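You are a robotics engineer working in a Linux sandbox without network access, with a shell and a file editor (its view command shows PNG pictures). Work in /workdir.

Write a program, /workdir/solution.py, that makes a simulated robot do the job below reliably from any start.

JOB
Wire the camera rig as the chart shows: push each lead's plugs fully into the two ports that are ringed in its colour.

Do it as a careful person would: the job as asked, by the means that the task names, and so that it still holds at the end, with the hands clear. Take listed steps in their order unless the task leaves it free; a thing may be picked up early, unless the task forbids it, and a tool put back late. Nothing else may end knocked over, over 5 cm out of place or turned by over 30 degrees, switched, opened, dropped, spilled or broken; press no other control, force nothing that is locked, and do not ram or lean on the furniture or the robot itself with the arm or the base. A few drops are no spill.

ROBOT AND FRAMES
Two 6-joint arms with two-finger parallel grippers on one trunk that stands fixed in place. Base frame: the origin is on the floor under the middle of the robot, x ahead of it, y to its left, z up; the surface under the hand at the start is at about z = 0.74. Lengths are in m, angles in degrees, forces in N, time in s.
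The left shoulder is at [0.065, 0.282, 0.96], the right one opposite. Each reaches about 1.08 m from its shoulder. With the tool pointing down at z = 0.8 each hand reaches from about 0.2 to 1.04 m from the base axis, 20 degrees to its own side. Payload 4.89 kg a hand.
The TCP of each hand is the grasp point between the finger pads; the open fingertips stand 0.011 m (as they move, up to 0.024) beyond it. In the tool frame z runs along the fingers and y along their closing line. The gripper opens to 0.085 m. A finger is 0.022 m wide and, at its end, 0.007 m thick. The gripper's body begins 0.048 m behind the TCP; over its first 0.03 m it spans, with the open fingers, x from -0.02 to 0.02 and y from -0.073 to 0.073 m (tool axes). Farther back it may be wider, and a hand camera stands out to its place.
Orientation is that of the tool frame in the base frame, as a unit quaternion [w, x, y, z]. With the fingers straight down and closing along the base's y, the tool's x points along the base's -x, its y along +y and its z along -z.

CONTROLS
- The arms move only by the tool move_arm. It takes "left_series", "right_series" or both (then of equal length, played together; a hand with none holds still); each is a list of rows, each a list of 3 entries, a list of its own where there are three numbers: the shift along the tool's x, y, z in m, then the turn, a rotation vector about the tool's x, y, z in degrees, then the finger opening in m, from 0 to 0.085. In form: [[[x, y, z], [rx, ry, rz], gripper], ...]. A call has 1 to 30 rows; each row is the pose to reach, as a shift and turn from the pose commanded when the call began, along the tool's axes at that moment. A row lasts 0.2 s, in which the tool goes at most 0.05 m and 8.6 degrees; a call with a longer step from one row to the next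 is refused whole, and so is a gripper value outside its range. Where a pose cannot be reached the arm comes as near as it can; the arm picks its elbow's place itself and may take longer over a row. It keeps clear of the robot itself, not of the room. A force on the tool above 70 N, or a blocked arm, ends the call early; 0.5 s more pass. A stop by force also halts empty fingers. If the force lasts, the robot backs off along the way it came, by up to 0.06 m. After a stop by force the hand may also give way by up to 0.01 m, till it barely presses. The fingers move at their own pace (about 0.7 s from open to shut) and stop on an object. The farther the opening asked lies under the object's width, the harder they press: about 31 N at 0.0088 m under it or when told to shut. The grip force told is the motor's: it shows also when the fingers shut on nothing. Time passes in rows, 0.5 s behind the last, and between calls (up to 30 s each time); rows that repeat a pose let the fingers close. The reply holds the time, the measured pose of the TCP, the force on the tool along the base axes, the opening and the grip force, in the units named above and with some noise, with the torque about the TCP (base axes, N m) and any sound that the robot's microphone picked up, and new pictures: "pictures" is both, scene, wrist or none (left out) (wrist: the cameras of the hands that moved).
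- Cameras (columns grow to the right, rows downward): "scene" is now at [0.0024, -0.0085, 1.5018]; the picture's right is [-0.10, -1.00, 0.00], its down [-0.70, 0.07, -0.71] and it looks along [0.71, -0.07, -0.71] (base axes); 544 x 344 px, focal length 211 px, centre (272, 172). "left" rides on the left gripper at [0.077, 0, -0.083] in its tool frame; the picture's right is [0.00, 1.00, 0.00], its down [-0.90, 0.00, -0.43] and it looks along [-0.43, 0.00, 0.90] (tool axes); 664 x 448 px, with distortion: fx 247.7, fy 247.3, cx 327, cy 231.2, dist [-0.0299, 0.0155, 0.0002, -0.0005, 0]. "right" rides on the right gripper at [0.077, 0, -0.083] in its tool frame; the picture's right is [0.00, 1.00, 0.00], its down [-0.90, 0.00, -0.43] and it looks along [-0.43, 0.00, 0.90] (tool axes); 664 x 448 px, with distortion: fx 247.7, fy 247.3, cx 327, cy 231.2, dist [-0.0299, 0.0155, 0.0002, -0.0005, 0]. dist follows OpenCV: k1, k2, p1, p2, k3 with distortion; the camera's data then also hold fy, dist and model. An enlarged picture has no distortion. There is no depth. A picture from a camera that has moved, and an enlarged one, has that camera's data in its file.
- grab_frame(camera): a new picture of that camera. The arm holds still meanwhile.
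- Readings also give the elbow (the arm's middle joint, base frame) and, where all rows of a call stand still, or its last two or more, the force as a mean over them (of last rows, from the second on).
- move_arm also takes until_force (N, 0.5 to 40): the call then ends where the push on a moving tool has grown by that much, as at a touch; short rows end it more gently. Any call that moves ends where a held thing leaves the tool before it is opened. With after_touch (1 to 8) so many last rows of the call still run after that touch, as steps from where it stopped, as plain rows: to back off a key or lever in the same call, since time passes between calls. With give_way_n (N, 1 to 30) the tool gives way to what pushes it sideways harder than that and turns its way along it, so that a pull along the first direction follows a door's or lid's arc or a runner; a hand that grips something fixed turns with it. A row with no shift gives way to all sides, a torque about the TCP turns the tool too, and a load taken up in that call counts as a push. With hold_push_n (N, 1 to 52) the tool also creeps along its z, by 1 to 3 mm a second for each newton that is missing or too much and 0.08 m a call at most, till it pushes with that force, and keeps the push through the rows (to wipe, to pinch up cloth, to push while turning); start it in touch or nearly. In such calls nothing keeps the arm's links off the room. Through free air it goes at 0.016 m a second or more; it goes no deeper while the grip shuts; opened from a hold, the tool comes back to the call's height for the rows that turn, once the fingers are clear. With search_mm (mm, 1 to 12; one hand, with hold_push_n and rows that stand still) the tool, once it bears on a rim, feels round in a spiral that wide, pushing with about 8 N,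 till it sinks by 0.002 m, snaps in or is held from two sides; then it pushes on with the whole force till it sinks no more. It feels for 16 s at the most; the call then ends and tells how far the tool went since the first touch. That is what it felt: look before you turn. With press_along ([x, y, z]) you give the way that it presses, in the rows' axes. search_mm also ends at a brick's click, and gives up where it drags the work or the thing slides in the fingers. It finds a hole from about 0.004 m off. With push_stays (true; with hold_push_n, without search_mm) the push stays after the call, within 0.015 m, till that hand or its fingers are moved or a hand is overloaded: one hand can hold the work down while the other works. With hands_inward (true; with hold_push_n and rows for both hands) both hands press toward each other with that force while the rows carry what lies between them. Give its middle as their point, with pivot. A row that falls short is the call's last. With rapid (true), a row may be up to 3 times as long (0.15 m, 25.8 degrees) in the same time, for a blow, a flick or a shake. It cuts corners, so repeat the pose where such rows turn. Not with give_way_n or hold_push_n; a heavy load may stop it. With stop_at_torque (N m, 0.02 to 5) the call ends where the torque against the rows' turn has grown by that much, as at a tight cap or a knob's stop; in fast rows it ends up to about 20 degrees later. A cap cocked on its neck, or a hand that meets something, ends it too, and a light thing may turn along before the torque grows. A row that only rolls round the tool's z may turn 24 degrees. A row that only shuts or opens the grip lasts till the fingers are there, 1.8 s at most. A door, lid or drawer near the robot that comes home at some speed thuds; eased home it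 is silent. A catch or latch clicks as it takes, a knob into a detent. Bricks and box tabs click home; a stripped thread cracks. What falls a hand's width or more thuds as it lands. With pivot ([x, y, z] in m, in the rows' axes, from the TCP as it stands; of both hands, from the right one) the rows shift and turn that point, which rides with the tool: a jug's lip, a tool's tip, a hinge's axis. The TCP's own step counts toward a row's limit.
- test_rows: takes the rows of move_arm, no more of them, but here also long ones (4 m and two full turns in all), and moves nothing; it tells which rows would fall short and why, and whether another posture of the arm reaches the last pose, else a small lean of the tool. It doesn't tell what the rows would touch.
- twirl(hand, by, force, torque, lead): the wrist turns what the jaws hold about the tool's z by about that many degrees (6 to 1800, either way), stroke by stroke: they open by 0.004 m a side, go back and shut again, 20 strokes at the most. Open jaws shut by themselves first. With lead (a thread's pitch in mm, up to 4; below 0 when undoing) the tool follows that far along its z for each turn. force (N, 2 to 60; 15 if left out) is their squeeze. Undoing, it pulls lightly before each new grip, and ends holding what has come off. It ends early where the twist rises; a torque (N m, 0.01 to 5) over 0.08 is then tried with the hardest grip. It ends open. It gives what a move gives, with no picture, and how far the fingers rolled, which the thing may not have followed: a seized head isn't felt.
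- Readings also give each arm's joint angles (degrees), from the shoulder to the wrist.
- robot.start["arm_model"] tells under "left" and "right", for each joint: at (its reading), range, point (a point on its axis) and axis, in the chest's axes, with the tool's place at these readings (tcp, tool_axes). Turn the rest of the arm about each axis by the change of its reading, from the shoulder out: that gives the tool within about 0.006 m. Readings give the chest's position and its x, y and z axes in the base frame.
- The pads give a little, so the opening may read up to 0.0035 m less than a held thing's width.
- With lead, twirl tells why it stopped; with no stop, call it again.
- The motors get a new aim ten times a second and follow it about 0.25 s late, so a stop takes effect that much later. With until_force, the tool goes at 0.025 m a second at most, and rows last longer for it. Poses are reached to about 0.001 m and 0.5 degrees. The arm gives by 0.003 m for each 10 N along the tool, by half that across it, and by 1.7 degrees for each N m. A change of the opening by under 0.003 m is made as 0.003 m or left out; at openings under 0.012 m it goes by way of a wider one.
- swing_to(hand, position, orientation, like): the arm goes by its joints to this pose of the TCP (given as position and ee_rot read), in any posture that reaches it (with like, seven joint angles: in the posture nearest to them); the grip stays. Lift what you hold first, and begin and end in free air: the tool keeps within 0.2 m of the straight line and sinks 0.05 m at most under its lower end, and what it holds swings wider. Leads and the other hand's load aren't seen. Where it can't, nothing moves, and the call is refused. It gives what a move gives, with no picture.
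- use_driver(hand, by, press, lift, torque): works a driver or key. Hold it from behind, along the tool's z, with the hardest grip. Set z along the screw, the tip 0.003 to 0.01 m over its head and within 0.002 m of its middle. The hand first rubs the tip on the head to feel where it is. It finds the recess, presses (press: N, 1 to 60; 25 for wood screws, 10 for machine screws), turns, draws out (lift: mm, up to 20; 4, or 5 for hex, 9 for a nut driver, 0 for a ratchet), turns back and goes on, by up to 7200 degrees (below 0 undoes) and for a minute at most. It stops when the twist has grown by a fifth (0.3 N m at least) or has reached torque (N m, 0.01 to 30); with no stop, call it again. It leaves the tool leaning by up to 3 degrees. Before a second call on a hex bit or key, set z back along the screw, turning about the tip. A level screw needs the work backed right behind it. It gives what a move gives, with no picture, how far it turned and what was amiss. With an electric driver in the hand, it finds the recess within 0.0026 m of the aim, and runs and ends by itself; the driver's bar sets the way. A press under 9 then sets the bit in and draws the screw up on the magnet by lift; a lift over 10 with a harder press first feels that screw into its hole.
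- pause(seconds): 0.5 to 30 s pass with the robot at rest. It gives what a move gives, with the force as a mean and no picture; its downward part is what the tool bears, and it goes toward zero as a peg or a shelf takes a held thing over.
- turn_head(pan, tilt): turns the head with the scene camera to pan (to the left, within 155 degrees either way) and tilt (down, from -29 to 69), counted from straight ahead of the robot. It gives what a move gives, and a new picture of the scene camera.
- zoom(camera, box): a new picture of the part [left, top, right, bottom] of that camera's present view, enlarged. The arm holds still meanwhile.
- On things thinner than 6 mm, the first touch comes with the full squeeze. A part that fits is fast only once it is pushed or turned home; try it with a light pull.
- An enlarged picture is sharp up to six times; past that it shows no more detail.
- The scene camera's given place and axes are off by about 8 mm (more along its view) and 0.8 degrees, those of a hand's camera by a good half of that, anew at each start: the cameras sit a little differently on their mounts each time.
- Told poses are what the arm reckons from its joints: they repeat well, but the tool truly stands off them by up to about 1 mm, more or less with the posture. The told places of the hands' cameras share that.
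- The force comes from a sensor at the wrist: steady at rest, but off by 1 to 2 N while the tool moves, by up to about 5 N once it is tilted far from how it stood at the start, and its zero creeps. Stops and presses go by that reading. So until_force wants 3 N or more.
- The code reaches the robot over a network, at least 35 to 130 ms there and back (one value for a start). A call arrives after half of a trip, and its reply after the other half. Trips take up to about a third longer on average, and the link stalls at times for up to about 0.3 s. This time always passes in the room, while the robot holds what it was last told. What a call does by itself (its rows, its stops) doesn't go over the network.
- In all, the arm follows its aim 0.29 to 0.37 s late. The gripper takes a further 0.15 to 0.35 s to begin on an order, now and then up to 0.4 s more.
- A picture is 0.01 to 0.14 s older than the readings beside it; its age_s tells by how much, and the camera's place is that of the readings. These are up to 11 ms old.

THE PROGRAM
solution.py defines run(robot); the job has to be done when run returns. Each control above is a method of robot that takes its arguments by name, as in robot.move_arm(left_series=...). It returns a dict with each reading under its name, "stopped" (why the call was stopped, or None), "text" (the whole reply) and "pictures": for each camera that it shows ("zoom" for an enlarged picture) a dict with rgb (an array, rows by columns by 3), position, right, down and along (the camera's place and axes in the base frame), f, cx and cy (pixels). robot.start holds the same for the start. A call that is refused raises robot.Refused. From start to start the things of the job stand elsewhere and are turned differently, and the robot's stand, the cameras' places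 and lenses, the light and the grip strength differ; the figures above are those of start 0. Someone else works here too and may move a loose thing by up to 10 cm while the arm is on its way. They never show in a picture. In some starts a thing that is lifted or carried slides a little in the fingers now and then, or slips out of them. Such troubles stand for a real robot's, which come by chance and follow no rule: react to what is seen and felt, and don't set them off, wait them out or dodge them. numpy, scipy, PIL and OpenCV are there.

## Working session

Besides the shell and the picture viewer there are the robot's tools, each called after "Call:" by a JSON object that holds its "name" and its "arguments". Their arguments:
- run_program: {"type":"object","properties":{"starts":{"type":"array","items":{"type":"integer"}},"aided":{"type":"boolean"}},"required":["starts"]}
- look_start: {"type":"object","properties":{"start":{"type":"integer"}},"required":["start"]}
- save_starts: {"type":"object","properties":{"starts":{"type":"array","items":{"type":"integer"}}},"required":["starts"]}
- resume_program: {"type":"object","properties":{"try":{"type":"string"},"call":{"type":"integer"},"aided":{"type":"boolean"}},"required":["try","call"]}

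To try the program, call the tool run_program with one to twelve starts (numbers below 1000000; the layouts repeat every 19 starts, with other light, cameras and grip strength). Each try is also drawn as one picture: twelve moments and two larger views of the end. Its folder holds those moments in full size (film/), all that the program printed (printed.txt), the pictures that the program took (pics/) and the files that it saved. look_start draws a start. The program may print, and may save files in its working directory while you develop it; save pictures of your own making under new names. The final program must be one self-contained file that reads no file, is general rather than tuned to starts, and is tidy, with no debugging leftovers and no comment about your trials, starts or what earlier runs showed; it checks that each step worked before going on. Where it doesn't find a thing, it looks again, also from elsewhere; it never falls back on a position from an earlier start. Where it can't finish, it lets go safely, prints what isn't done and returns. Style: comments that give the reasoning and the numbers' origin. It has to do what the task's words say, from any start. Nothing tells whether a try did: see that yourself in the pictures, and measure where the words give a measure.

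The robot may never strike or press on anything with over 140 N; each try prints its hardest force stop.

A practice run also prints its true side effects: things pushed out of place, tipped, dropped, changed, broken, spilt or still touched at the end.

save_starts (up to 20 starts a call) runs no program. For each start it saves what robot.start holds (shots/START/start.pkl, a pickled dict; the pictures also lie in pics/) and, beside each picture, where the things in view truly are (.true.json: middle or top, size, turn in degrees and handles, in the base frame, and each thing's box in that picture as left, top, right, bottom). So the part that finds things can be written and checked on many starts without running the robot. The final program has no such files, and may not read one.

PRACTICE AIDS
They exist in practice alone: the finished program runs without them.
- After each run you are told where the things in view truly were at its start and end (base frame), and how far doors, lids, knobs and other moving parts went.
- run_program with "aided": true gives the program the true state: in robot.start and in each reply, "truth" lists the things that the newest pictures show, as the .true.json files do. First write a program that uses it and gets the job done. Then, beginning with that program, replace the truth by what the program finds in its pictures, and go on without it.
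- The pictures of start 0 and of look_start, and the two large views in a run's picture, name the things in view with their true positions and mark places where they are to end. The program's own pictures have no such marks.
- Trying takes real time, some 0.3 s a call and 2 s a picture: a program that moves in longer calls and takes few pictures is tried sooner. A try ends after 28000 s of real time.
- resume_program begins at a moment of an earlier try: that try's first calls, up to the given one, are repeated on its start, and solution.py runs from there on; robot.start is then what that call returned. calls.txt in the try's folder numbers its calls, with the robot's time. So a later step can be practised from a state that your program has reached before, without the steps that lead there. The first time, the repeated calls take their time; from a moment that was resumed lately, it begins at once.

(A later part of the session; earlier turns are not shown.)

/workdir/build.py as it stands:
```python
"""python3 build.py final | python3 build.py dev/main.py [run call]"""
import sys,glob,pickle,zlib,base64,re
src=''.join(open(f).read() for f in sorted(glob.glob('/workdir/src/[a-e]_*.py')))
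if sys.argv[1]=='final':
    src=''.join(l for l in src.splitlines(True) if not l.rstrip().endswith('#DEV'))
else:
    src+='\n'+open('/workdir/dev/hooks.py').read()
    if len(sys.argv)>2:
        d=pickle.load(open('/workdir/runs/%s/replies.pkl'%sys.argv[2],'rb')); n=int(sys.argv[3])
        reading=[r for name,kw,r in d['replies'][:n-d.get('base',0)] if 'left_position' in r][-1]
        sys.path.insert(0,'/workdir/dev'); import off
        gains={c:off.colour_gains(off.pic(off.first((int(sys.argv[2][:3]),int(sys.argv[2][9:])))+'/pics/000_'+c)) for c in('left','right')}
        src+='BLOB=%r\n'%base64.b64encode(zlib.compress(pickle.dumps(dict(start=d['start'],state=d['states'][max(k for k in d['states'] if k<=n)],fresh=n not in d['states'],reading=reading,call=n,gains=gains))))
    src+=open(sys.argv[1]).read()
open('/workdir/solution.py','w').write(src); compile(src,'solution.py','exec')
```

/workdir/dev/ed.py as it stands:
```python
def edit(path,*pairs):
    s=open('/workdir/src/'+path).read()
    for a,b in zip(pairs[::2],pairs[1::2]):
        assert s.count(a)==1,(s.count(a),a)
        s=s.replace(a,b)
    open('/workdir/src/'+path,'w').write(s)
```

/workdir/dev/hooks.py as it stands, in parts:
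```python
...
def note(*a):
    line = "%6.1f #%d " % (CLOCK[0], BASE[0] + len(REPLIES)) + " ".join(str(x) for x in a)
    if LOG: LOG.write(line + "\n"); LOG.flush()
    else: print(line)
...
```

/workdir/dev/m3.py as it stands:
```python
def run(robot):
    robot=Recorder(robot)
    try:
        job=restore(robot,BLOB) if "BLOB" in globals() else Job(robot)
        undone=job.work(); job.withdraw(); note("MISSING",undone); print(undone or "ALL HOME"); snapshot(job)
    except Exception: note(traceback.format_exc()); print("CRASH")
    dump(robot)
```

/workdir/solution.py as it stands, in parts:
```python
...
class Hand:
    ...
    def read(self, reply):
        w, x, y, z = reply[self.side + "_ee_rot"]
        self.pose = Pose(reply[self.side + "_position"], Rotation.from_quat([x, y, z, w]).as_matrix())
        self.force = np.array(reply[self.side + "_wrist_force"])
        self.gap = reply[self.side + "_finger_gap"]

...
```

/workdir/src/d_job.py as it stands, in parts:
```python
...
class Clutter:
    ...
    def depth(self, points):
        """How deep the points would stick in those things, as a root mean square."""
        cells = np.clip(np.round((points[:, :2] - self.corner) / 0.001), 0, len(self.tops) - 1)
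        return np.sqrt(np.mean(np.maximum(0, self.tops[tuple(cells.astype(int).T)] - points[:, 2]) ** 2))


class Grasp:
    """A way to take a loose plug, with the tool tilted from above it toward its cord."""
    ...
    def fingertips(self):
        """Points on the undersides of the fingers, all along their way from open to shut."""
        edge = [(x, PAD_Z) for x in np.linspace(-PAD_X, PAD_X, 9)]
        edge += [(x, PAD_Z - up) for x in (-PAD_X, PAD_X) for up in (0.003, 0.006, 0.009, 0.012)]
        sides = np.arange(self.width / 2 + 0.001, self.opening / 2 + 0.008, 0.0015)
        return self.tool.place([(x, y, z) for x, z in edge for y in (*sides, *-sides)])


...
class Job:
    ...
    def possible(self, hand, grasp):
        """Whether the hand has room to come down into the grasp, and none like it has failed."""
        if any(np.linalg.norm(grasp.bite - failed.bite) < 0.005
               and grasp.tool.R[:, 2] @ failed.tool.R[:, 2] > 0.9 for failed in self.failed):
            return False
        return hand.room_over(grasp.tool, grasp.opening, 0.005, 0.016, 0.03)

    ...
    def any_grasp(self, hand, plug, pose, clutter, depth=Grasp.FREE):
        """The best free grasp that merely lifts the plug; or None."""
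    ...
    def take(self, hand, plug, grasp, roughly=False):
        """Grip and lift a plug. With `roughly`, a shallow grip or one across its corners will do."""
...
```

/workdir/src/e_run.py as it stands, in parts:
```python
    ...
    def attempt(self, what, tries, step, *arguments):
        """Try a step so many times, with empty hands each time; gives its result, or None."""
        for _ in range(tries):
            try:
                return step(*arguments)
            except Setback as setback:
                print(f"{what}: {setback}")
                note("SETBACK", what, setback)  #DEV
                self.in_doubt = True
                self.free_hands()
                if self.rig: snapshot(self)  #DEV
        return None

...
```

```bash
cd /workdir && sed -n 790,835p solution.py; echo ......; sed -n '/^class Clutter/,/def sight/p' solution.py | head -400
```

```text
                self.sides[side] = self.frame.place([0, sign * end, 0]), self.frame.R @ normal

    def clearance(self, balls, others=None):
        """The least distance of the balls from the room, and from other balls."""
        points = balls[:, :3]
        standing = [self.rig.ports[key] + [[-0.008, -0.009, 0], [0.008, 0.009, BODY + BOOT + 0.005]]
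                    for key in self.rig.plugged]
        boxes = np.array([*RIG_BOXES, *standing])
        on_rig = box_distance(self.rig.pose.local(points)[:, None], boxes[:, 0], boxes[:, 1]).min(1)
        level = self.frame.local(points) + HUB_HEIGHT * UP
        upright = level - np.outer(CHART_LEAN * level[:, 2], [1, 0, 0])
        chart = 0.95 * box_distance(upright, [CHART_FOOT, -0.28, -1], [1, 0.28, CHART_HEIGHT])
        walls = [(point - points) @ normal + 0.01 for point, normal in self.sides.values()]
        least = np.min(np.min([level[:, 2], on_rig, chart, *walls], 0) - balls[:, 3])
        if others is None:
            return least
        apart = np.linalg.norm(points[:, None] - others[:, :3], axis=2) - balls[:, 3:] - others[:, 3]
        return min(least, apart.min() - 0.02)


def spread(path, shift, angle):
    """Poses along a path of straight legs, no more than `shift` and `angle` apart."""
    poses = [path[0]]
    for start, end in zip(path, path[1:]):
        count = max(1, int(np.ceil(np.max(np.divide(start.gap_to(end), (shift, angle))))))
        step = start.step_to(end)
        poses += [start @ Pose.of(step * (n + 1) / count) for n in range(count)]
    return poses


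class Hand:
    """One hand: its readings, its camera, and the moves that take it round the room."""

    MARGIN = 0.012      # kept from the room on the way; the aim is cut short by less at corners

    def __init__(self, robot, side):
        self.robot, self.side = robot, side
        self.sign = 1 if side == "left" else -1
        self.arm = Arm(side, robot.start)
        self.read(robot.start)
        self.aim = self.pose                # rows count from the commanded pose, so it is kept
        self.opening = min(self.gap, FULLY_OPEN)
        self.mount = self.pose.inverse() @ camera_pose(robot.start["pictures"][side])
        self.mount_error = Pose()
        self.gains = colour_gains(robot.start["pictures"][side])
        self.plug = self.held = None        # what it holds, and that plug's pose in the tool frame
......
class Clutter:
    """How high things stand round a plug that lies at `pose`, as far as one picture tells."""

    def __init__(self, view, plug, pose, table, reach):
        def laid(mask, z):
            return view.from_above(mask, np.r_[pose.p[:2], z], reach, 0.001)[0] > 0.5

        def disc(size):
            return cv2.getStructuringElement(cv2.MORPH_ELLIPSE, (size, size))

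        def wider_than(cells, size):
            return cv2.morphologyEx(cells.astype(np.uint8), cv2.MORPH_OPEN, disc(size))

        # Other leads are taken to lie as high as this plug: a cord reaches 2 mm over its axis and
        # a plug 8. The plug itself, swollen by 1.5 mm for the blur, is no obstacle.
        level = pose.place(-UP * BODY / 2)[2]
        coloured = np.max([view.mask(colour) for colour in COLOURS], 0)
        own = [(pose.place(part)[:, None] + around(0, 0.0015)).reshape(-1, 3) for part in plug.parts]
        leads, bodies = np.zeros((2, *laid(coloured, level).shape), np.uint8)
        for colour, (_, _, tip_width, tip) in PLUGS.items():
            lead = laid(view.without(view.mask(colour), own), level)
            thick = wider_than(lead, 8)
            leads |= wider_than(lead, 2)
            bodies |= thick
            # The metal tips have no colour, so each body is drawn out by a tip's length both ways.
            for outline in cv2.findContours(thick, cv2.RETR_EXTERNAL, cv2.CHAIN_APPROX_NONE)[0]:
                middle, sides, angle = cv2.minAreaRect(outline)
                drawn = [side + 2000 * tip if side == max(sides) else 1000 * tip_width for side in sides]
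                cv2.fillConvexPoly(leads, cv2.boxPoints((middle, drawn, angle)).round().astype(np.int32), 1)
        # A tray's rim is as beige as its floor, but it is the 4 mm that border on the mat.
        rim = table + RIM_HEIGHT
        mat = wider_than(laid(view.mask("mat"), rim), 3)
        tray = wider_than(~laid(coloured, rim) & (mat == 0), 3)
        for _ in range(16):                 # the mat goes on under a plug that lies along a rim
            mat = cv2.dilate(mat, disc(3)) & (tray == 0)
        rims = tray & cv2.dilate(mat, disc(9))
        dark = wider_than(laid((view.hsv[..., 2] > 0.15).astype(np.float32), rim) == 0, 5)
        self.tops = np.max([leads * (level + 0.002), bodies * (level + 0.008), (rims | dark) * rim], 0)
        self.corner = pose.p[:2] - reach

    def depth(self, points):
        """How deep the points would stick in those things, as a root mean square."""
        cells = np.clip(np.round((points[:, :2] - self.corner) / 0.001), 0, len(self.tops) - 1)
        return np.sqrt(np.mean(np.maximum(0, self.tops[tuple(cells.astype(int).T)] - points[:, 2]) ** 2))


class Grasp:
    """A way to take a loose plug, with the tool tilted from above it toward its cord."""

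    FREE = 0.0003       # the depth in clutter that a graze of the fingers' very edge comes to

    def __init__(self, plug, pose, tilt, back, flipped=False):
        """`back` is how far behind the face the middle of the pads' contact lies. The camera is
        on the side of the tip; a flipped grasp has the tool turned half round."""
        axis = pose.R[:, 2]
        ahead = -axis if flipped else axis
        across = unit(np.cross(ahead, UP))
        over = np.cross(across, ahead)
        sin, cos, tan = (f(np.radians(tilt)) for f in (np.sin, np.cos, np.tan))
        axes = np.c_[cos * ahead + sin * over, across, sin * ahead - cos * over]
        body = pose.place(plug.parts[0]) - pose.p
        self.width = np.ptp(body @ across)
        # The pads' lowest corner goes to 1.5 mm over what the plug lies on.
        depth = min(np.max(body @ over), 0.007) - 0.0015
        side, tan = (1 if tilt >= 0 else -1), max(abs(tan), 1e-6)
        contact = -depth * tan, min(depth / tan, 2 * PAD_X / cos - depth * tan)
        self.bite = pose.p - back * axis
        corner = self.bite - side * np.mean(contact) * ahead - depth * over
        self.tool = Pose(corner - axes @ [-side * PAD_X, 0, PAD_Z], axes)
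        self.opening = self.width + 0.007
        self.held = self.tool.inverse() @ pose
        self.tilt, self.back = tilt, back

    def fingertips(self):
        """Points on the undersides of the fingers, all along their way from open to shut."""
        edge = [(x, PAD_Z) for x in np.linspace(-PAD_X, PAD_X, 9)]
        edge += [(x, PAD_Z - up) for x in (-PAD_X, PAD_X) for up in (0.003, 0.006, 0.009, 0.012)]
        sides = np.arange(self.width / 2 + 0.001, self.opening / 2 + 0.008, 0.0015)
        return self.tool.place([(x, y, z) for x, z in edge for y in (*sides, *-sides)])


def spare(held):
    """How far the pads stay off the port's face when a plug that is held like that is home."""
    return -held.local([[PAD_X, 0, PAD_Z], [-PAD_X, 0, PAD_Z]])[:, 2].max()


# ---------------------------------------------------------------- the job

class Job:
    HOVER = 0.018       # of the tip over the port while it is aimed: its ring still shows whole

    def __init__(self, robot):
        self.hands = left, right = Hand(robot, "left"), Hand(robot, "right")
        left.other, right.other = right, left
        self.plugs = {colour: Plug(colour) for colour in COLOURS}
        self.rig = self.room = None
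        self.done = set()                   # the ports whose plugs were felt or seen to be home
        self.lay_by = None                  # where the plug in hand can be put down again
        self.lay_bys = {colour: [] for colour in COLOURS}       # where plugs were moved to so far
        self.failed = []                    # the grasps that did not work, and are not tried again
        self.pressed = set()                # the ports whose plugs were taken again for a push
        self.balked = set()                 # the ports at which a push has failed
        self.snags = 0                      # how often a cord has held a hand back
        self.in_doubt = False               # whether a setback may have shifted the rig

    def set_rig(self, rig):
        self.rig, self.room = rig, Room(rig)
        for hand in self.hands:
            hand.room = self.room

    def nearer_first(self, key):
        """The hands, beginning with the one on the port's side of the rig."""
        return sorted(self.hands, key=lambda hand: -hand.sign * self.rig.ports[key][1])

    # ------------------------------------------------------------ survey

    def find_rings(self):
        """The rings' rough places. The hands look in turn, from the free air up and behind them."""
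        z = TABLE_GUESS + HUB_HEIGHT + 0.005
        for (x, y), hand in itertools.product(((0.5, 0.2), (0.45, 0.3), (0.52, 0.12)), self.hands):
            hand.follow([Pose([x, hand.sign * y, 1.12], tool_axes(0, 28))], FULLY_OPEN)
            blobs = ring_blobs(hand.look(), z)
            if blobs:                       # blur washes out some rings unless they are enlarged
                middle = np.median([point for _, point in blobs], 0)
                rings = ring_rows(ring_blobs(hand.look(around(middle, np.array([0.14, 0.24, 0]))), z))
                if rings:
                    return rings
        raise Setback("the rig's rings are not to be seen")

    def survey(self):
        """Find the rig, measure its ports and both hand cameras' mounts, and find the walls."""
        for hand in self.hands:
            if hand.look().rgb.std() < 0.03:        # a picture of the table has 0.15 or more
                raise Setback(f"the {hand.side} hand's camera shows nothing")
        self.set_rig(Rig(self.find_rings()))
        middle, views = self.rig.rings().mean(0), []
        # Turns about two axes show where a camera sits on its hand; near and far views show the
        # scale. These four (inward yaw, lean, distance, sideways) settle it to about 0.5 mm.
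        for hand in self.hands:
            for yaw, lean, distance, aside in ((-30, 12, 0.2, 0.1), (0, 55, 0.21, -0.03),
                                               (70, 35, 0.23, 0), (0, 25, 0.42, 0)):
                target = middle + [0, hand.sign * aside, 0]
                poses = (hand.viewpoint(target, -hand.sign * yaw, lean + more, distance)
                         for more in (0, 10, 20))
                pose = next((p for p in poses if hand.room_for(p, FULLY_OPEN) > 0.04), None)
                if pose:
                    hand.go(pose, FULLY_OPEN)
                    views.append(hand.look(np.concatenate([around(r, 0.035) for r in self.rig.rings()])))
            hand.park()
        mounts = self.rig.calibrate(views)
        self.set_rig(self.rig)
        for hand in self.hands:
            hand.mount_error = mounts[hand.side]
            self.room.see_side(self.overview(hand), hand.side)
        return self.rig

    def overview(self, hand, x=-0.03, y=0.31):
        """A picture of the table about this place of the rig's frame, y to the hand's side."""
        target = self.room.frame.place([x, hand.sign * y, -HUB_HEIGHT])
        poses = (hand.viewpoint(target, 0, lean, 0.27) for lean in (-5, 5, 15, 25))
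        pose = next((pose for pose in poses if hand.room_for(pose, FULLY_OPEN) > 0.02), None)
        if pose is None:
            raise Setback("the hand cannot get over the table to look")
        hand.other.park()                   # before or after, as the arms let each other by
        hand.go(pose, FULLY_OPEN)
        hand.other.park()
        return hand.look()

    def find_rig(self, hand):
        """See if the rig still stands where it stood, from far enough to take in 10 cm round it."""
        middle = self.rig.rings().mean(0)
        for pose in (hand.home(), *(hand.viewpoint(middle, -hand.sign * yaw, lean, 0.36)
                                    for yaw, lean in ((0, 25), (40, 35)))):
            hand.go(pose, FULLY_OPEN)
            view = hand.look(around(middle, np.array([0.17, 0.24, 0])))
            if self.rig.find(view):
                self.in_doubt = False
                return
        raise Setback("the rig's rings are not to be seen")

    # ------------------------------------------------------------ finding a loose plug

    def loose_blobs(self, view, plug):
        """Where the view shows blobs like this colour's plugs, other than rings and chart."""
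        hidden = []
        for key in ((plug.colour, "hub"), (plug.colour, "device")):
            ring = self.rig.port(key) + circle(RING_RADIUS + 0.002, 12)
            standing = self.rig.port(key) + around(UP * 0.02, np.array([0.01, 0.01, 0.02]))
            hidden += [ring, standing] if key in self.rig.plugged else [ring]
        blobs = plug.blobs(view, view.at_height(view.centre, self.rig.table() + 0.01), 0.33, hidden)
        return [blob for blob in blobs if self.room.frame.local(blob)[0] < CHART_FOOT + 0.02]

    def loose_plug(self, plug):
        """A hand that sees a loose plug of the colour, its wide and close pictures, and the pose.

        The search begins on the side of the lead's device, and then goes over the whole table.
        """
        first = self.nearer_first((plug.colour, "device"))[0]
        for hand, x, y in ((first, -0.03, 0.31), (first, -0.03, 0.06), (first.other, -0.03, 0.25),
                           (first, 0.08, 0.12), (first.other, 0.08, 0.08), (first, 0.1, 0.36),
                           (first, -0.15, 0.2)):
            wide = self.overview(hand, x, y)
            # Of a lead's two plugs the inner one goes first: the outer one is then dragged less
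            # near to the tray's inner rim. One that could not be taken makes way for the other.
            blobs = sorted(self.loose_blobs(wide, plug)[:3], key=lambda blob: hand.sign * blob[1])
            for blob in sorted(blobs, key=lambda blob: sum(
                    np.linalg.norm((grasp.bite - blob)[:2]) < 0.025 for grasp in self.failed)):
                view = hand.look(around(blob, np.array([0.045, 0.045, 0.003])))
                pose, share = plug.fit_lying([view], blob, self.rig.table())
                if share > 0.5:
                    return hand, wide, view, pose
        raise Setback("no loose plug of the colour is to be seen")

    # ------------------------------------------------------------ choosing a grasp

    def seat(self, hand, plug, key, held):
        """The tool pose in which the plug, held like that, is home in the port; or None."""
        if spare(held) < 0.0003:
            return None
        yaws = (0, 180) if plug.flat else range(-180, 180, 5)
        tools = [self.rig.home(key, yaw) @ held.inverse() for yaw in yaws]
        # The hand comes from the front if it can, else from its own side.
        front = self.rig.pose.R @ turn(UP, -hand.sign)[:, 1]
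        return next((tool for tool in sorted(tools, key=lambda tool: -tool.R[:, 1] @ front)[:25]
                     if hand.room_over(tool, plug.width, 0.008, plug.tip + self.HOVER)), None)

    def possible(self, hand, grasp):
        """Whether the hand has room to come down into the grasp, and none like it has failed."""
        if any(np.linalg.norm(grasp.bite - failed.bite) < 0.005
               and grasp.tool.R[:, 2] @ failed.tool.R[:, 2] > 0.9 for failed in self.failed):
            return False
        return hand.room_over(grasp.tool, grasp.opening, 0.005, 0.016, 0.03)

    def ready_grasp(self, hand, plug, key, pose, clutter, choosy=True):
        """The best grasp that leaves the plug ready for its port; or None.

        With a tilt under 40 degrees the camera all but touches the rig at the port. Such grasps,
        and those that graze something, are a last resort.
        """
        depth, least_tilt = (Grasp.FREE, 40) if choosy else (np.inf, 30)
        grasps = [Grasp(plug, pose, tilt, back) for tilt in range(least_tilt, 61, 5)
                  for back in np.arange(0.013, 0.0235, 0.001)]
        rated = [(clutter.depth(g.fingertips()), g) for g in grasps if spare(g.held) > 0.003]
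        rated.sort(key=lambda r: r[0] / 0.0001 + abs(r[1].tilt - 50) / 10
                   + abs(spare(r[1].held) - 0.005) / 0.003)
        unfit = set()                       # tilts with which the hand cannot get to the port
        for met, grasp in rated:
            if met <= depth and grasp.tilt not in unfit and self.possible(hand, grasp):
                # The cord may swivel the plug in the fingers by some 6 degrees, either way.
                if all(self.seat(hand, plug, key, Grasp(plug, pose, grasp.tilt + swivel, 0.024).held)
                       for swivel in (-6, 6)):
                    return grasp
                unfit.add(grasp.tilt)
        return None

    def any_grasp(self, hand, plug, pose, clutter, depth=Grasp.FREE):
        """The best free grasp that merely lifts the plug; or None."""
        grasps = [Grasp(plug, pose, tilt, back, flipped) for tilt in (0, 20, -20, 40, -40)
                  for back in np.arange(0.004, 0.025, 0.002) for flipped in (False, True)]
        rated = [(clutter.depth(grasp.fingertips()), grasp) for grasp in grasps]
        rated.sort(key=lambda r: r[0] / 0.0001 + abs(r[1].tilt) / 40 + abs(r[1].back - BODY / 2) / 0.006
                   + r[1].tool.R[0, 0])
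        grasp = next((grasp for met, grasp in rated if met <= depth and self.possible(hand, grasp)), None)
        return grasp

    # ------------------------------------------------------------ picking up and putting down

    def pick(self, plug, key):
        """Get a plug of the colour into a hand, held ready for the port; gives that hand."""
        for turns_left in (3, 2, 1, 0):
            hand, wide, view, pose = self.loose_plug(plug)
            clutter = Clutter(view, plug, pose, self.rig.table(), 0.05)
            grasp = (self.ready_grasp(hand, plug, key, pose, clutter, turns_left > 0)
                     or self.any_grasp(hand, plug, pose, clutter, np.inf)
                     or Grasp(plug, pose, 0, BODY / 2, flipped=pose.R[0, 2] > 0))
            pose = self.look_closer(hand, plug, view, pose, grasp)
            clutter = Clutter(view, plug, pose, self.rig.table(), 0.05)
            grasp = self.ready_grasp(hand, plug, key, pose, clutter, turns_left > 0)
            if grasp:
                self.take(hand, plug, grasp)
                self.lay_by = pose
                return hand
            # It lies out of reach, turned the wrong way or against something: move it first.
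            grasp = self.any_grasp(hand, plug, pose, clutter, Grasp.FREE if turns_left % 2 else np.inf)
            if grasp:
                self.lay_by = self.free_spot(hand, plug, wide, pose, grasp.held)
                self.take(hand, plug, grasp, roughly=True)
                self.put_down(hand)
            else:
                self.rake(hand, plug, pose, clutter)
        raise Setback("the plug does not come to lie so that it can be taken")

    def look_closer(self, hand, plug, view, pose, grasp):
        """A second look, from close by, gives the height and shows if the plug is still there."""
        offsets = ((0.06, 0), (0.04, 0.015), (0.02, 0.03), (0, 0.04), (0, 0.07), (0, 0.1), (0, 0.02))
        poses = [grasp.tool.shifted(up * UP - back * grasp.tool.R[:, 2]) for back, up in offsets]
        wide = grasp.opening + 0.02
        hand.go(next((p for p in poses if hand.room_for(p, wide) > 0.008), poses[-1]), wide)
        middle = pose.place(-UP * BODY / 2)
        near = hand.look(around(middle, np.array([0.035, 0.035, 0.003])))
        pose, share = plug.fit_lying([view, near], middle, self.rig.table())
        if share < 0.45:
            raise Setback("the plug does not lie as it was seen")
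        return pose

    def take(self, hand, plug, grasp, roughly=False):
        """Grip and lift a plug. With `roughly`, a shallow grip or one across its corners will do."""
        self.failed.append(grasp)           # till it has worked
        hand.send([hand.aim], grasp.opening)
        hand.go(grasp.tool.shifted(UP * 0.016))
        # The plug's height is seen only to 2 mm or so, so the fingers feel for what it lies on.
        # A touch that comes too soon may be the sensor's noise, and counts only if it comes twice.
        for _ in range(2):
            short = hand.lower(grasp.tool.shifted(-UP * 0.003)) - 0.003
            if short < 0.002:
                break
        # Fingers that stop over the tray's floor stand on a rim, and get hold of too little.
        on_floor = grasp.fingertips()[:, 2].min() + short < self.rig.table() + 0.0065
        if short > (0.0035 if on_floor or roughly else 0.001):
            hand.follow([hand.aim.shifted(UP * 0.03)])
            raise Setback("the fingers met something over the plug")
        hand.send([hand.aim.shifted(UP * 0.0012)])
        hand.send([hand.aim], 0)
        # The gap tells which sides are gripped, and whether a cord is caught too.
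        gap = hand.gap
        askew = plug.flat and plug.width < gap < np.hypot(plug.width, plug.thickness)
        flat = abs(gap - plug.width) < 0.0012 or (askew and roughly)
        if not flat and abs(gap - plug.thickness) > 0.0012:
            hand.let_go(grasp.opening, UP * 0.03)
            raise Setback(f"the fingers shut to {gap * 1000:.0f} mm, which is not the plug's size")
        seen = hand.pose.inverse() @ grasp.tool @ grasp.held
        axis, closing = unit(seen.R[:, 2] * [1, 0, 1]), np.eye(3)[1]
        hand.plug, hand.trail = plug, []
        hand.held = plug.frame(seen.p * [1, 0, 1], axis, closing if flat else np.cross(closing, axis))
        hand.move([hand.aim.shifted(UP * 0.02)])
        self.failed.remove(grasp)

    def laying(self, hand, held, spot):
        """The tool pose that lays a plug, held like that, at the spot; or None.

        It lies level if the hand has room for that, and else is set down tip first.
        """
        level = unit(spot.R[:, 2] * [1, 1, 0])
        own = Plug.frame(held.place(-UP * BODY / 2), held.R[:, 2], np.eye(3)[1])
        for pitch, side in itertools.product((0, 20, 40, 60), (1, -1)):
            across = np.cross(level, UP)
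            axis = turn(across, -pitch) @ level
            middle = spot.place(-UP * BODY / 2) - axis[2] * 0.025 * UP
            tool = Plug.frame(middle, axis, side * across) @ own.inverse()
            if tool.R[2, 2] < -0.3 and hand.room_over(tool, 0.025, 0.005, 0.03):
                return tool
        return None

    def free_spot(self, hand, plug, wide, pose, held):
        """A near place, not tried yet, where the plug would lie free and could be taken well."""
        clutter = Clutter(wide, plug, pose, self.rig.table(), 0.3)
        middle = pose.place(-UP * BODY / 2)
        ends = [self.rig.port(end) for end in self.rig.plugged if end[0] == plug.colour]
        patch = np.mgrid[0:1, -24:25:2, -35:20:2].reshape(3, -1).T / 1000     # a plug and the fingers
        spots = []
        # The part of the table in front of and beside the rig, from the trays' front to their back.
        for x, y in itertools.product(np.arange(-0.14, 0.07, 0.02), np.arange(-0.4, 0.41, 0.02)):
            place = self.room.frame.place([x, y, 0.01 - HUB_HEIGHT])
            cord = ends[0] - place if ends else np.array([0.2, 0, 0])
            reach = np.linalg.norm(cord)
            if not 0.15 < reach < 0.3 or self.room.clearance(np.array([[*place + UP * 0.02, 0]])) < 0.029:
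                continue
            # The cord drags a plug that lies over 0.27 m from its other end, and turns one that
            # points away from its own lie. Such spots count as farther off, the more so the worse.
            again = sum(np.linalg.norm(place - tried) < 0.03 for tried in self.lay_bys[plug.colour])
            cost = np.linalg.norm(place - middle) + again + 30 * max(0, reach - 0.27)
            for twist in (0, -20, 20, -40, 40):
                axis = -turn(UP, 0.65 * heading(cord) + twist)[:, 0]
                spot = plug.frame(place + axis * BODY / 2, axis, np.cross(UP, axis))
                # It may come to lie 15 mm farther out and swung by 15 degrees; at best it is within
                # reach even so.
                if clutter.depth(spot.place(patch) - UP * 0.005) < Grasp.FREE / 2:
                    spots += [(cost + (abs(twist) - swing) / 50, swing, place, spot) for swing in (15, 0)]
        for _, swing, place, spot in sorted(spots, key=lambda spot: spot[0]):
            swung = [Pose(spot.p + [swing / 1000, 0, 0], turn(UP, by) @ spot.R) for by in (-swing, swing)]
            if (all(self.possible(hand, Grasp(plug, lying, 45, GRIP_BACK)) for lying in swung)
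                    and self.laying(hand, held, spot)):
                self.lay_bys[plug.colour].append(place)
                return spot
        raise Setback("there is no free place to lay the plug")

    def put_down(self, hand):
        if hand.trail:                      # going back the same way undoes what has caught
            hand.move(hand.trail[::-1])
        tool = self.laying(hand, hand.held, self.lay_by)
        if tool is None:
            raise Setback("the hand has no room to put the plug down")
        hand.go(tool.shifted(UP * 0.02))
        hand.lower(tool.shifted(-UP * 0.004))
        hand.let_go(hand.gap + 0.008, UP * 0.03)
        # What failed at this place did so with a plug that lay otherwise.
        self.failed = [grasp for grasp in self.failed if np.linalg.norm(grasp.bite - self.lay_by.p) > 0.05]

    def rake(self, hand, plug, pose, clutter):
        """Push a plug off the rim that it lies against, with shut fingers that pass over the rim."""
```

```bash
cd /workdir && sed -n '/def rake/,/def steer/p' solution.py; grep -n "#DEV" src/*.py | cut -c1-120 | wc -l; python3 - <<'EOF'
import ast
t=ast.parse(open('/workdir/solution.py').read())
for f in ast.walk(t):
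    if isinstance(f,ast.FunctionDef):
        for n in ast.walk(f):
            for fld in ('body','orelse'):
                b=getattr(n,fld,None)
                if isinstance(b,list):
                    for a,c in zip(b,b[1:]):
                        if isinstance(a,ast.Assign) and isinstance(c,ast.Return) and isinstance(c.value,ast.Name) and isinstance(a.targets[0],ast.Name) and a.targets[0].id==c.value.id: print('assign-return',f.name,a.lineno)
        st={n.id for n in ast.walk(f) if isinstance(n,ast.Name) and isinstance(n.ctx,ast.Store)}
        ld={n.id for n in ast.walk(f) if isinstance(n,ast.Name) and isinstance(n.ctx,ast.Load)}
        un=st-ld-{'_'}
        if un: print('unused',f.name,un)
        args={a.arg for a in f.args.args}-ld-{'self'}
        if args: print('unused arg',f.name,args)
EOF
```

```text
    def rake(self, hand, plug, pose, clutter):
        """Push a plug off the rim that it lies against, with shut fingers that pass over the rim."""
        grasps = [Grasp(plug, pose, 0, BODY / 2, flipped) for flipped in (False, True)]
        grasp = min(grasps, key=lambda grasp: grasp.tool.R[0, 0])
        middle, across = pose.place(-UP * BODY / 2), grasp.tool.R[:, 1]
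        beside = np.mgrid[7:18, -10:11:10].reshape(2, -1).T / 1000            # outward, and along
        way = min((across, -across), key=lambda way: clutter.depth(
            middle + beside @ [way, pose.R[:, 2]] - UP * 0.005))
        # Shut, the fingers are 14 mm thick; they start 2 mm off the plug, and touch the rim first.
        start = grasp.tool.shifted(-way * (grasp.width / 2 + 0.009))
        start.p[2] = self.rig.table() + RIM_HEIGHT + PAD_Z
        self.failed.append(grasp)
        if middle[2] > self.rig.table() + RIM_HEIGHT + 0.003 or not hand.room_over(start, 0, 0.005):
            raise Setback("the plug lies where the hand cannot take it")
        hand.go(start.shifted(UP * 0.015), 0)
        hand.lower(start.shifted(-UP * 0.001))
        hand.follow([hand.aim.shifted(UP * 0.001)])
        hand.follow([hand.aim.shifted(way * 0.027)], speed=0.05, until_force=6)
        hand.follow([hand.aim.shifted(UP * 0.03)])

    # ------------------------------------------------------------ aiming

    def carry(self, hand, hover):
        """Bring a plug near its port, past the leads that are finished.

        Their loops stand behind the hub, up to 0.12 m high, and may hang out over the tray. So the
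        hand turns while it is over the table, to lean away from them, and then slides along 0.04 m
        in front of the ports. After a snag there it goes over the loops instead.
        """
        end = hover.shifted(self.rig.pose.R @ [-0.04, 0, 0.11 if self.snags % 2 else 0.05])
        along = self.rig.pose.R[:, 1]
        line = spread([end.shifted(along * ((hand.aim.p - end.p) @ along)), end], 0.02, 1)
        start = next((pose for pose in line if hand.room_for(pose, hand.gap) > 0.02), end)
        hand.feel_to(start)
        hand.trail = [start]
        self.snags += 1                     # till it is through
        hand.feel_to(end)
        self.snags -= 1
        hand.trail.append(end)

    def watchpoints(self, hand, key, tool):
        """Poses from which the other hand sees the plug from the side, the best first.

        At 70 degrees from the holding hand's view, the plugs beside it no longer hide it. The poses
        lie at least 12 degrees apart, so that a cord that hides it from one may not from the next.
        """
        watcher, target = hand.other, self.rig.port(key) + UP * 0.025
        yaw = heading(np.cross(tool.R[:, 1], UP))
        options = []
        for side, angle, lean, distance in itertools.product(
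                (1, -1), (68, 82, 96, 54), (45, 30, 58), (0.25, 0.3, 0.21, 0.36)):
            azimuth = (yaw + side * angle + 180) % 360 - 180
            if -12 < -watcher.sign * azimuth < 115:     # from farther across, the arms meet
                cost = abs(angle - 70) / 15 + abs(45 - lean) / 12 + abs(distance - 0.25) / 0.06
                options.append((cost, watcher.viewpoint(target, azimuth, lean, distance)))
        holder, poses = hand.arm.balls(tool, 0.03), []
        for _, pose in sorted(options, key=lambda option: option[0]):
            if len(poses) < 5 and all(pose.gap_to(other)[1] > 12 for other in poses):
                balls = watcher.arm.balls(pose, FULLY_OPEN)
                if balls is not None and self.room.clearance(balls, holder) > 0.02:
                    poses.append(pose)
        if not poses:
            raise Setback("the other hand finds no place to watch from")
        return poses

    def sight(self, hand, key, watchpoints):
        """Measure the rig's place and how the plug is held, with both hands' cameras.

        Cords may hide the plug, so side views are added till they show most of one outline.
        """
        port, plug = self.rig.port(key), hand.plug
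        points = np.r_[around(port, np.array([0.06, 0.06, 0])),
                       around((hand.pose @ hand.held).p + UP * 0.015, 0.035)]
        sides = []
        for _ in range(3):
            watchpoints.sort(key=lambda pose: not hand.other.route(pose, FULLY_OPEN))
            hand.other.go(watchpoints[0], FULLY_OPEN)
            hand.check_grip()
            sides.append(hand.other.look(points))
            views = [hand.look(points), *sides]
            if self.rig.register(views):
                tool = views[0].told @ hand.mount.inverse()
                pose, share = plug.fit_held(views, Fingers(hand.side, tool, hand.gap), hand.held)
                if share > 0.64 + 0.14 * len(sides):
                    hand.held = tool.inverse() @ pose
                    return
            watchpoints.append(watchpoints.pop(0))
        raise Setback("the plug and its ring could not be made out")

    def aim(self, hand, key, skip):
        """Bring the plug over its port, measure it there, and give the tool's pose for home."""
        hover = watchpoints = None
        for _ in range(5):
            seat = self.seat(hand, hand.plug, key, hand.held)
            if seat is None:
                raise Setback("as the plug is held, the hand cannot bring it to the port")
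            wanted = seat.shifted(UP * (hand.plug.tip + self.HOVER))
            if hover and np.all(np.less(hover.gap_to(wanted), (0.006, 8))):
                return seat
            if not hand.trail and any(row == "hub" for _, row in self.rig.plugged):
                self.carry(hand, wanted)
            hover = wanted
            hand.go(hover)
            if not watchpoints or hand.clearance(hover, 0.03) < 0.01:
                watchpoints = self.watchpoints(hand, key, hover)
                watchpoints = watchpoints[skip:] + watchpoints[:skip]
            self.sight(hand, key, watchpoints)
        raise Setback("the plug does not stay put in the fingers")

    # ------------------------------------------------------------ pushing home

    @staticmethod
    def steer(hand, seat, drop, force=np.zeros(3)):
29
assign-return any_grasp 1315
```

```bash
cd /workdir && grep -n "def any_grasp" -A12 src/d_job.py
```

```text
264:    def any_grasp(self, hand, plug, pose, clutter, depth=Grasp.FREE):
265-        """The best free grasp that merely lifts the plug; or None."""
266-        grasps = [Grasp(plug, pose, tilt, back, flipped) for tilt in (0, 20, -20, 40, -40)
267-                  for back in np.arange(0.004, 0.025, 0.002) for flipped in (False, True)]
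268-        rated = [(clutter.depth(grasp.fingertips()), grasp) for grasp in grasps]
269-        rated.sort(key=lambda r: r[0] / 0.0001 + abs(r[1].tilt) / 40 + abs(r[1].back - BODY / 2) / 0.006
270-                   + r[1].tool.R[0, 0])
271-        grasp = next((grasp for met, grasp in rated if met <= depth and self.possible(hand, grasp)), None)
272-        note("any grasp", grasp and (grasp.tilt, round(grasp.back * 1000), round(clutter.depth(grasp.fingertips()) * 1000, 2)), "least depth %.2f" % (min(r[0] for r in rated) * 1000))  #DEV
273-        return grasp
274-
275-    # ------------------------------------------------------------ picking up and putting down
276-
```

```bash
cd /workdir && cat > /tmp/e1.py <<'EOF'
exec(open('/workdir/dev/ed.py').read())
import re
s=open('/workdir/src/d_job.py').read()
line=[l for l in s.splitlines(True) if 'note("any grasp"' in l][0]
edit('d_job.py',
'''        grasp = next((grasp for met, grasp in rated if met <= depth and self.possible(hand, grasp)), None)
'''+line+'''        return grasp
''','''        return next((grasp for met, grasp in rated if met <= depth and self.possible(hand, grasp)), None)
''',
'''    def any_grasp(self, hand, plug, pose, clutter, depth=Grasp.FREE):
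        """The best free grasp that merely lifts the plug; or None."""
''','''    def any_grasp(self, hand, plug, pose, clutter, depth):
        """The best grasp that merely lifts the plug, no deeper in clutter than `depth`; or None."""
''',
'clutter, choosy=True):','clutter, choosy):',
'''                self.take(hand, plug, grasp, roughly=True)
''','''                note("any grasp", grasp.tilt, round(grasp.back * 1000), round(clutter.depth(grasp.fingertips()) * 1000, 2))  #DEV
                self.take(hand, plug, grasp, roughly=True)
''')
edit('e_run.py',
'''            except Setback as setback:
                print(f"{what}: {setback}")
                note("SETBACK", what, setback)  #DEV
''','''            except (Setback, ValueError) as setback:        # the latter from a fit with too few edges
                print(f"{what}: {setback}")
                note("SETBACK", what, setback, traceback.format_exc() if isinstance(setback, ValueError) else "")  #DEV
''')
EOF
python3 /tmp/e1.py && python3 build.py dev/m3.py
```

```text
(no output)
```

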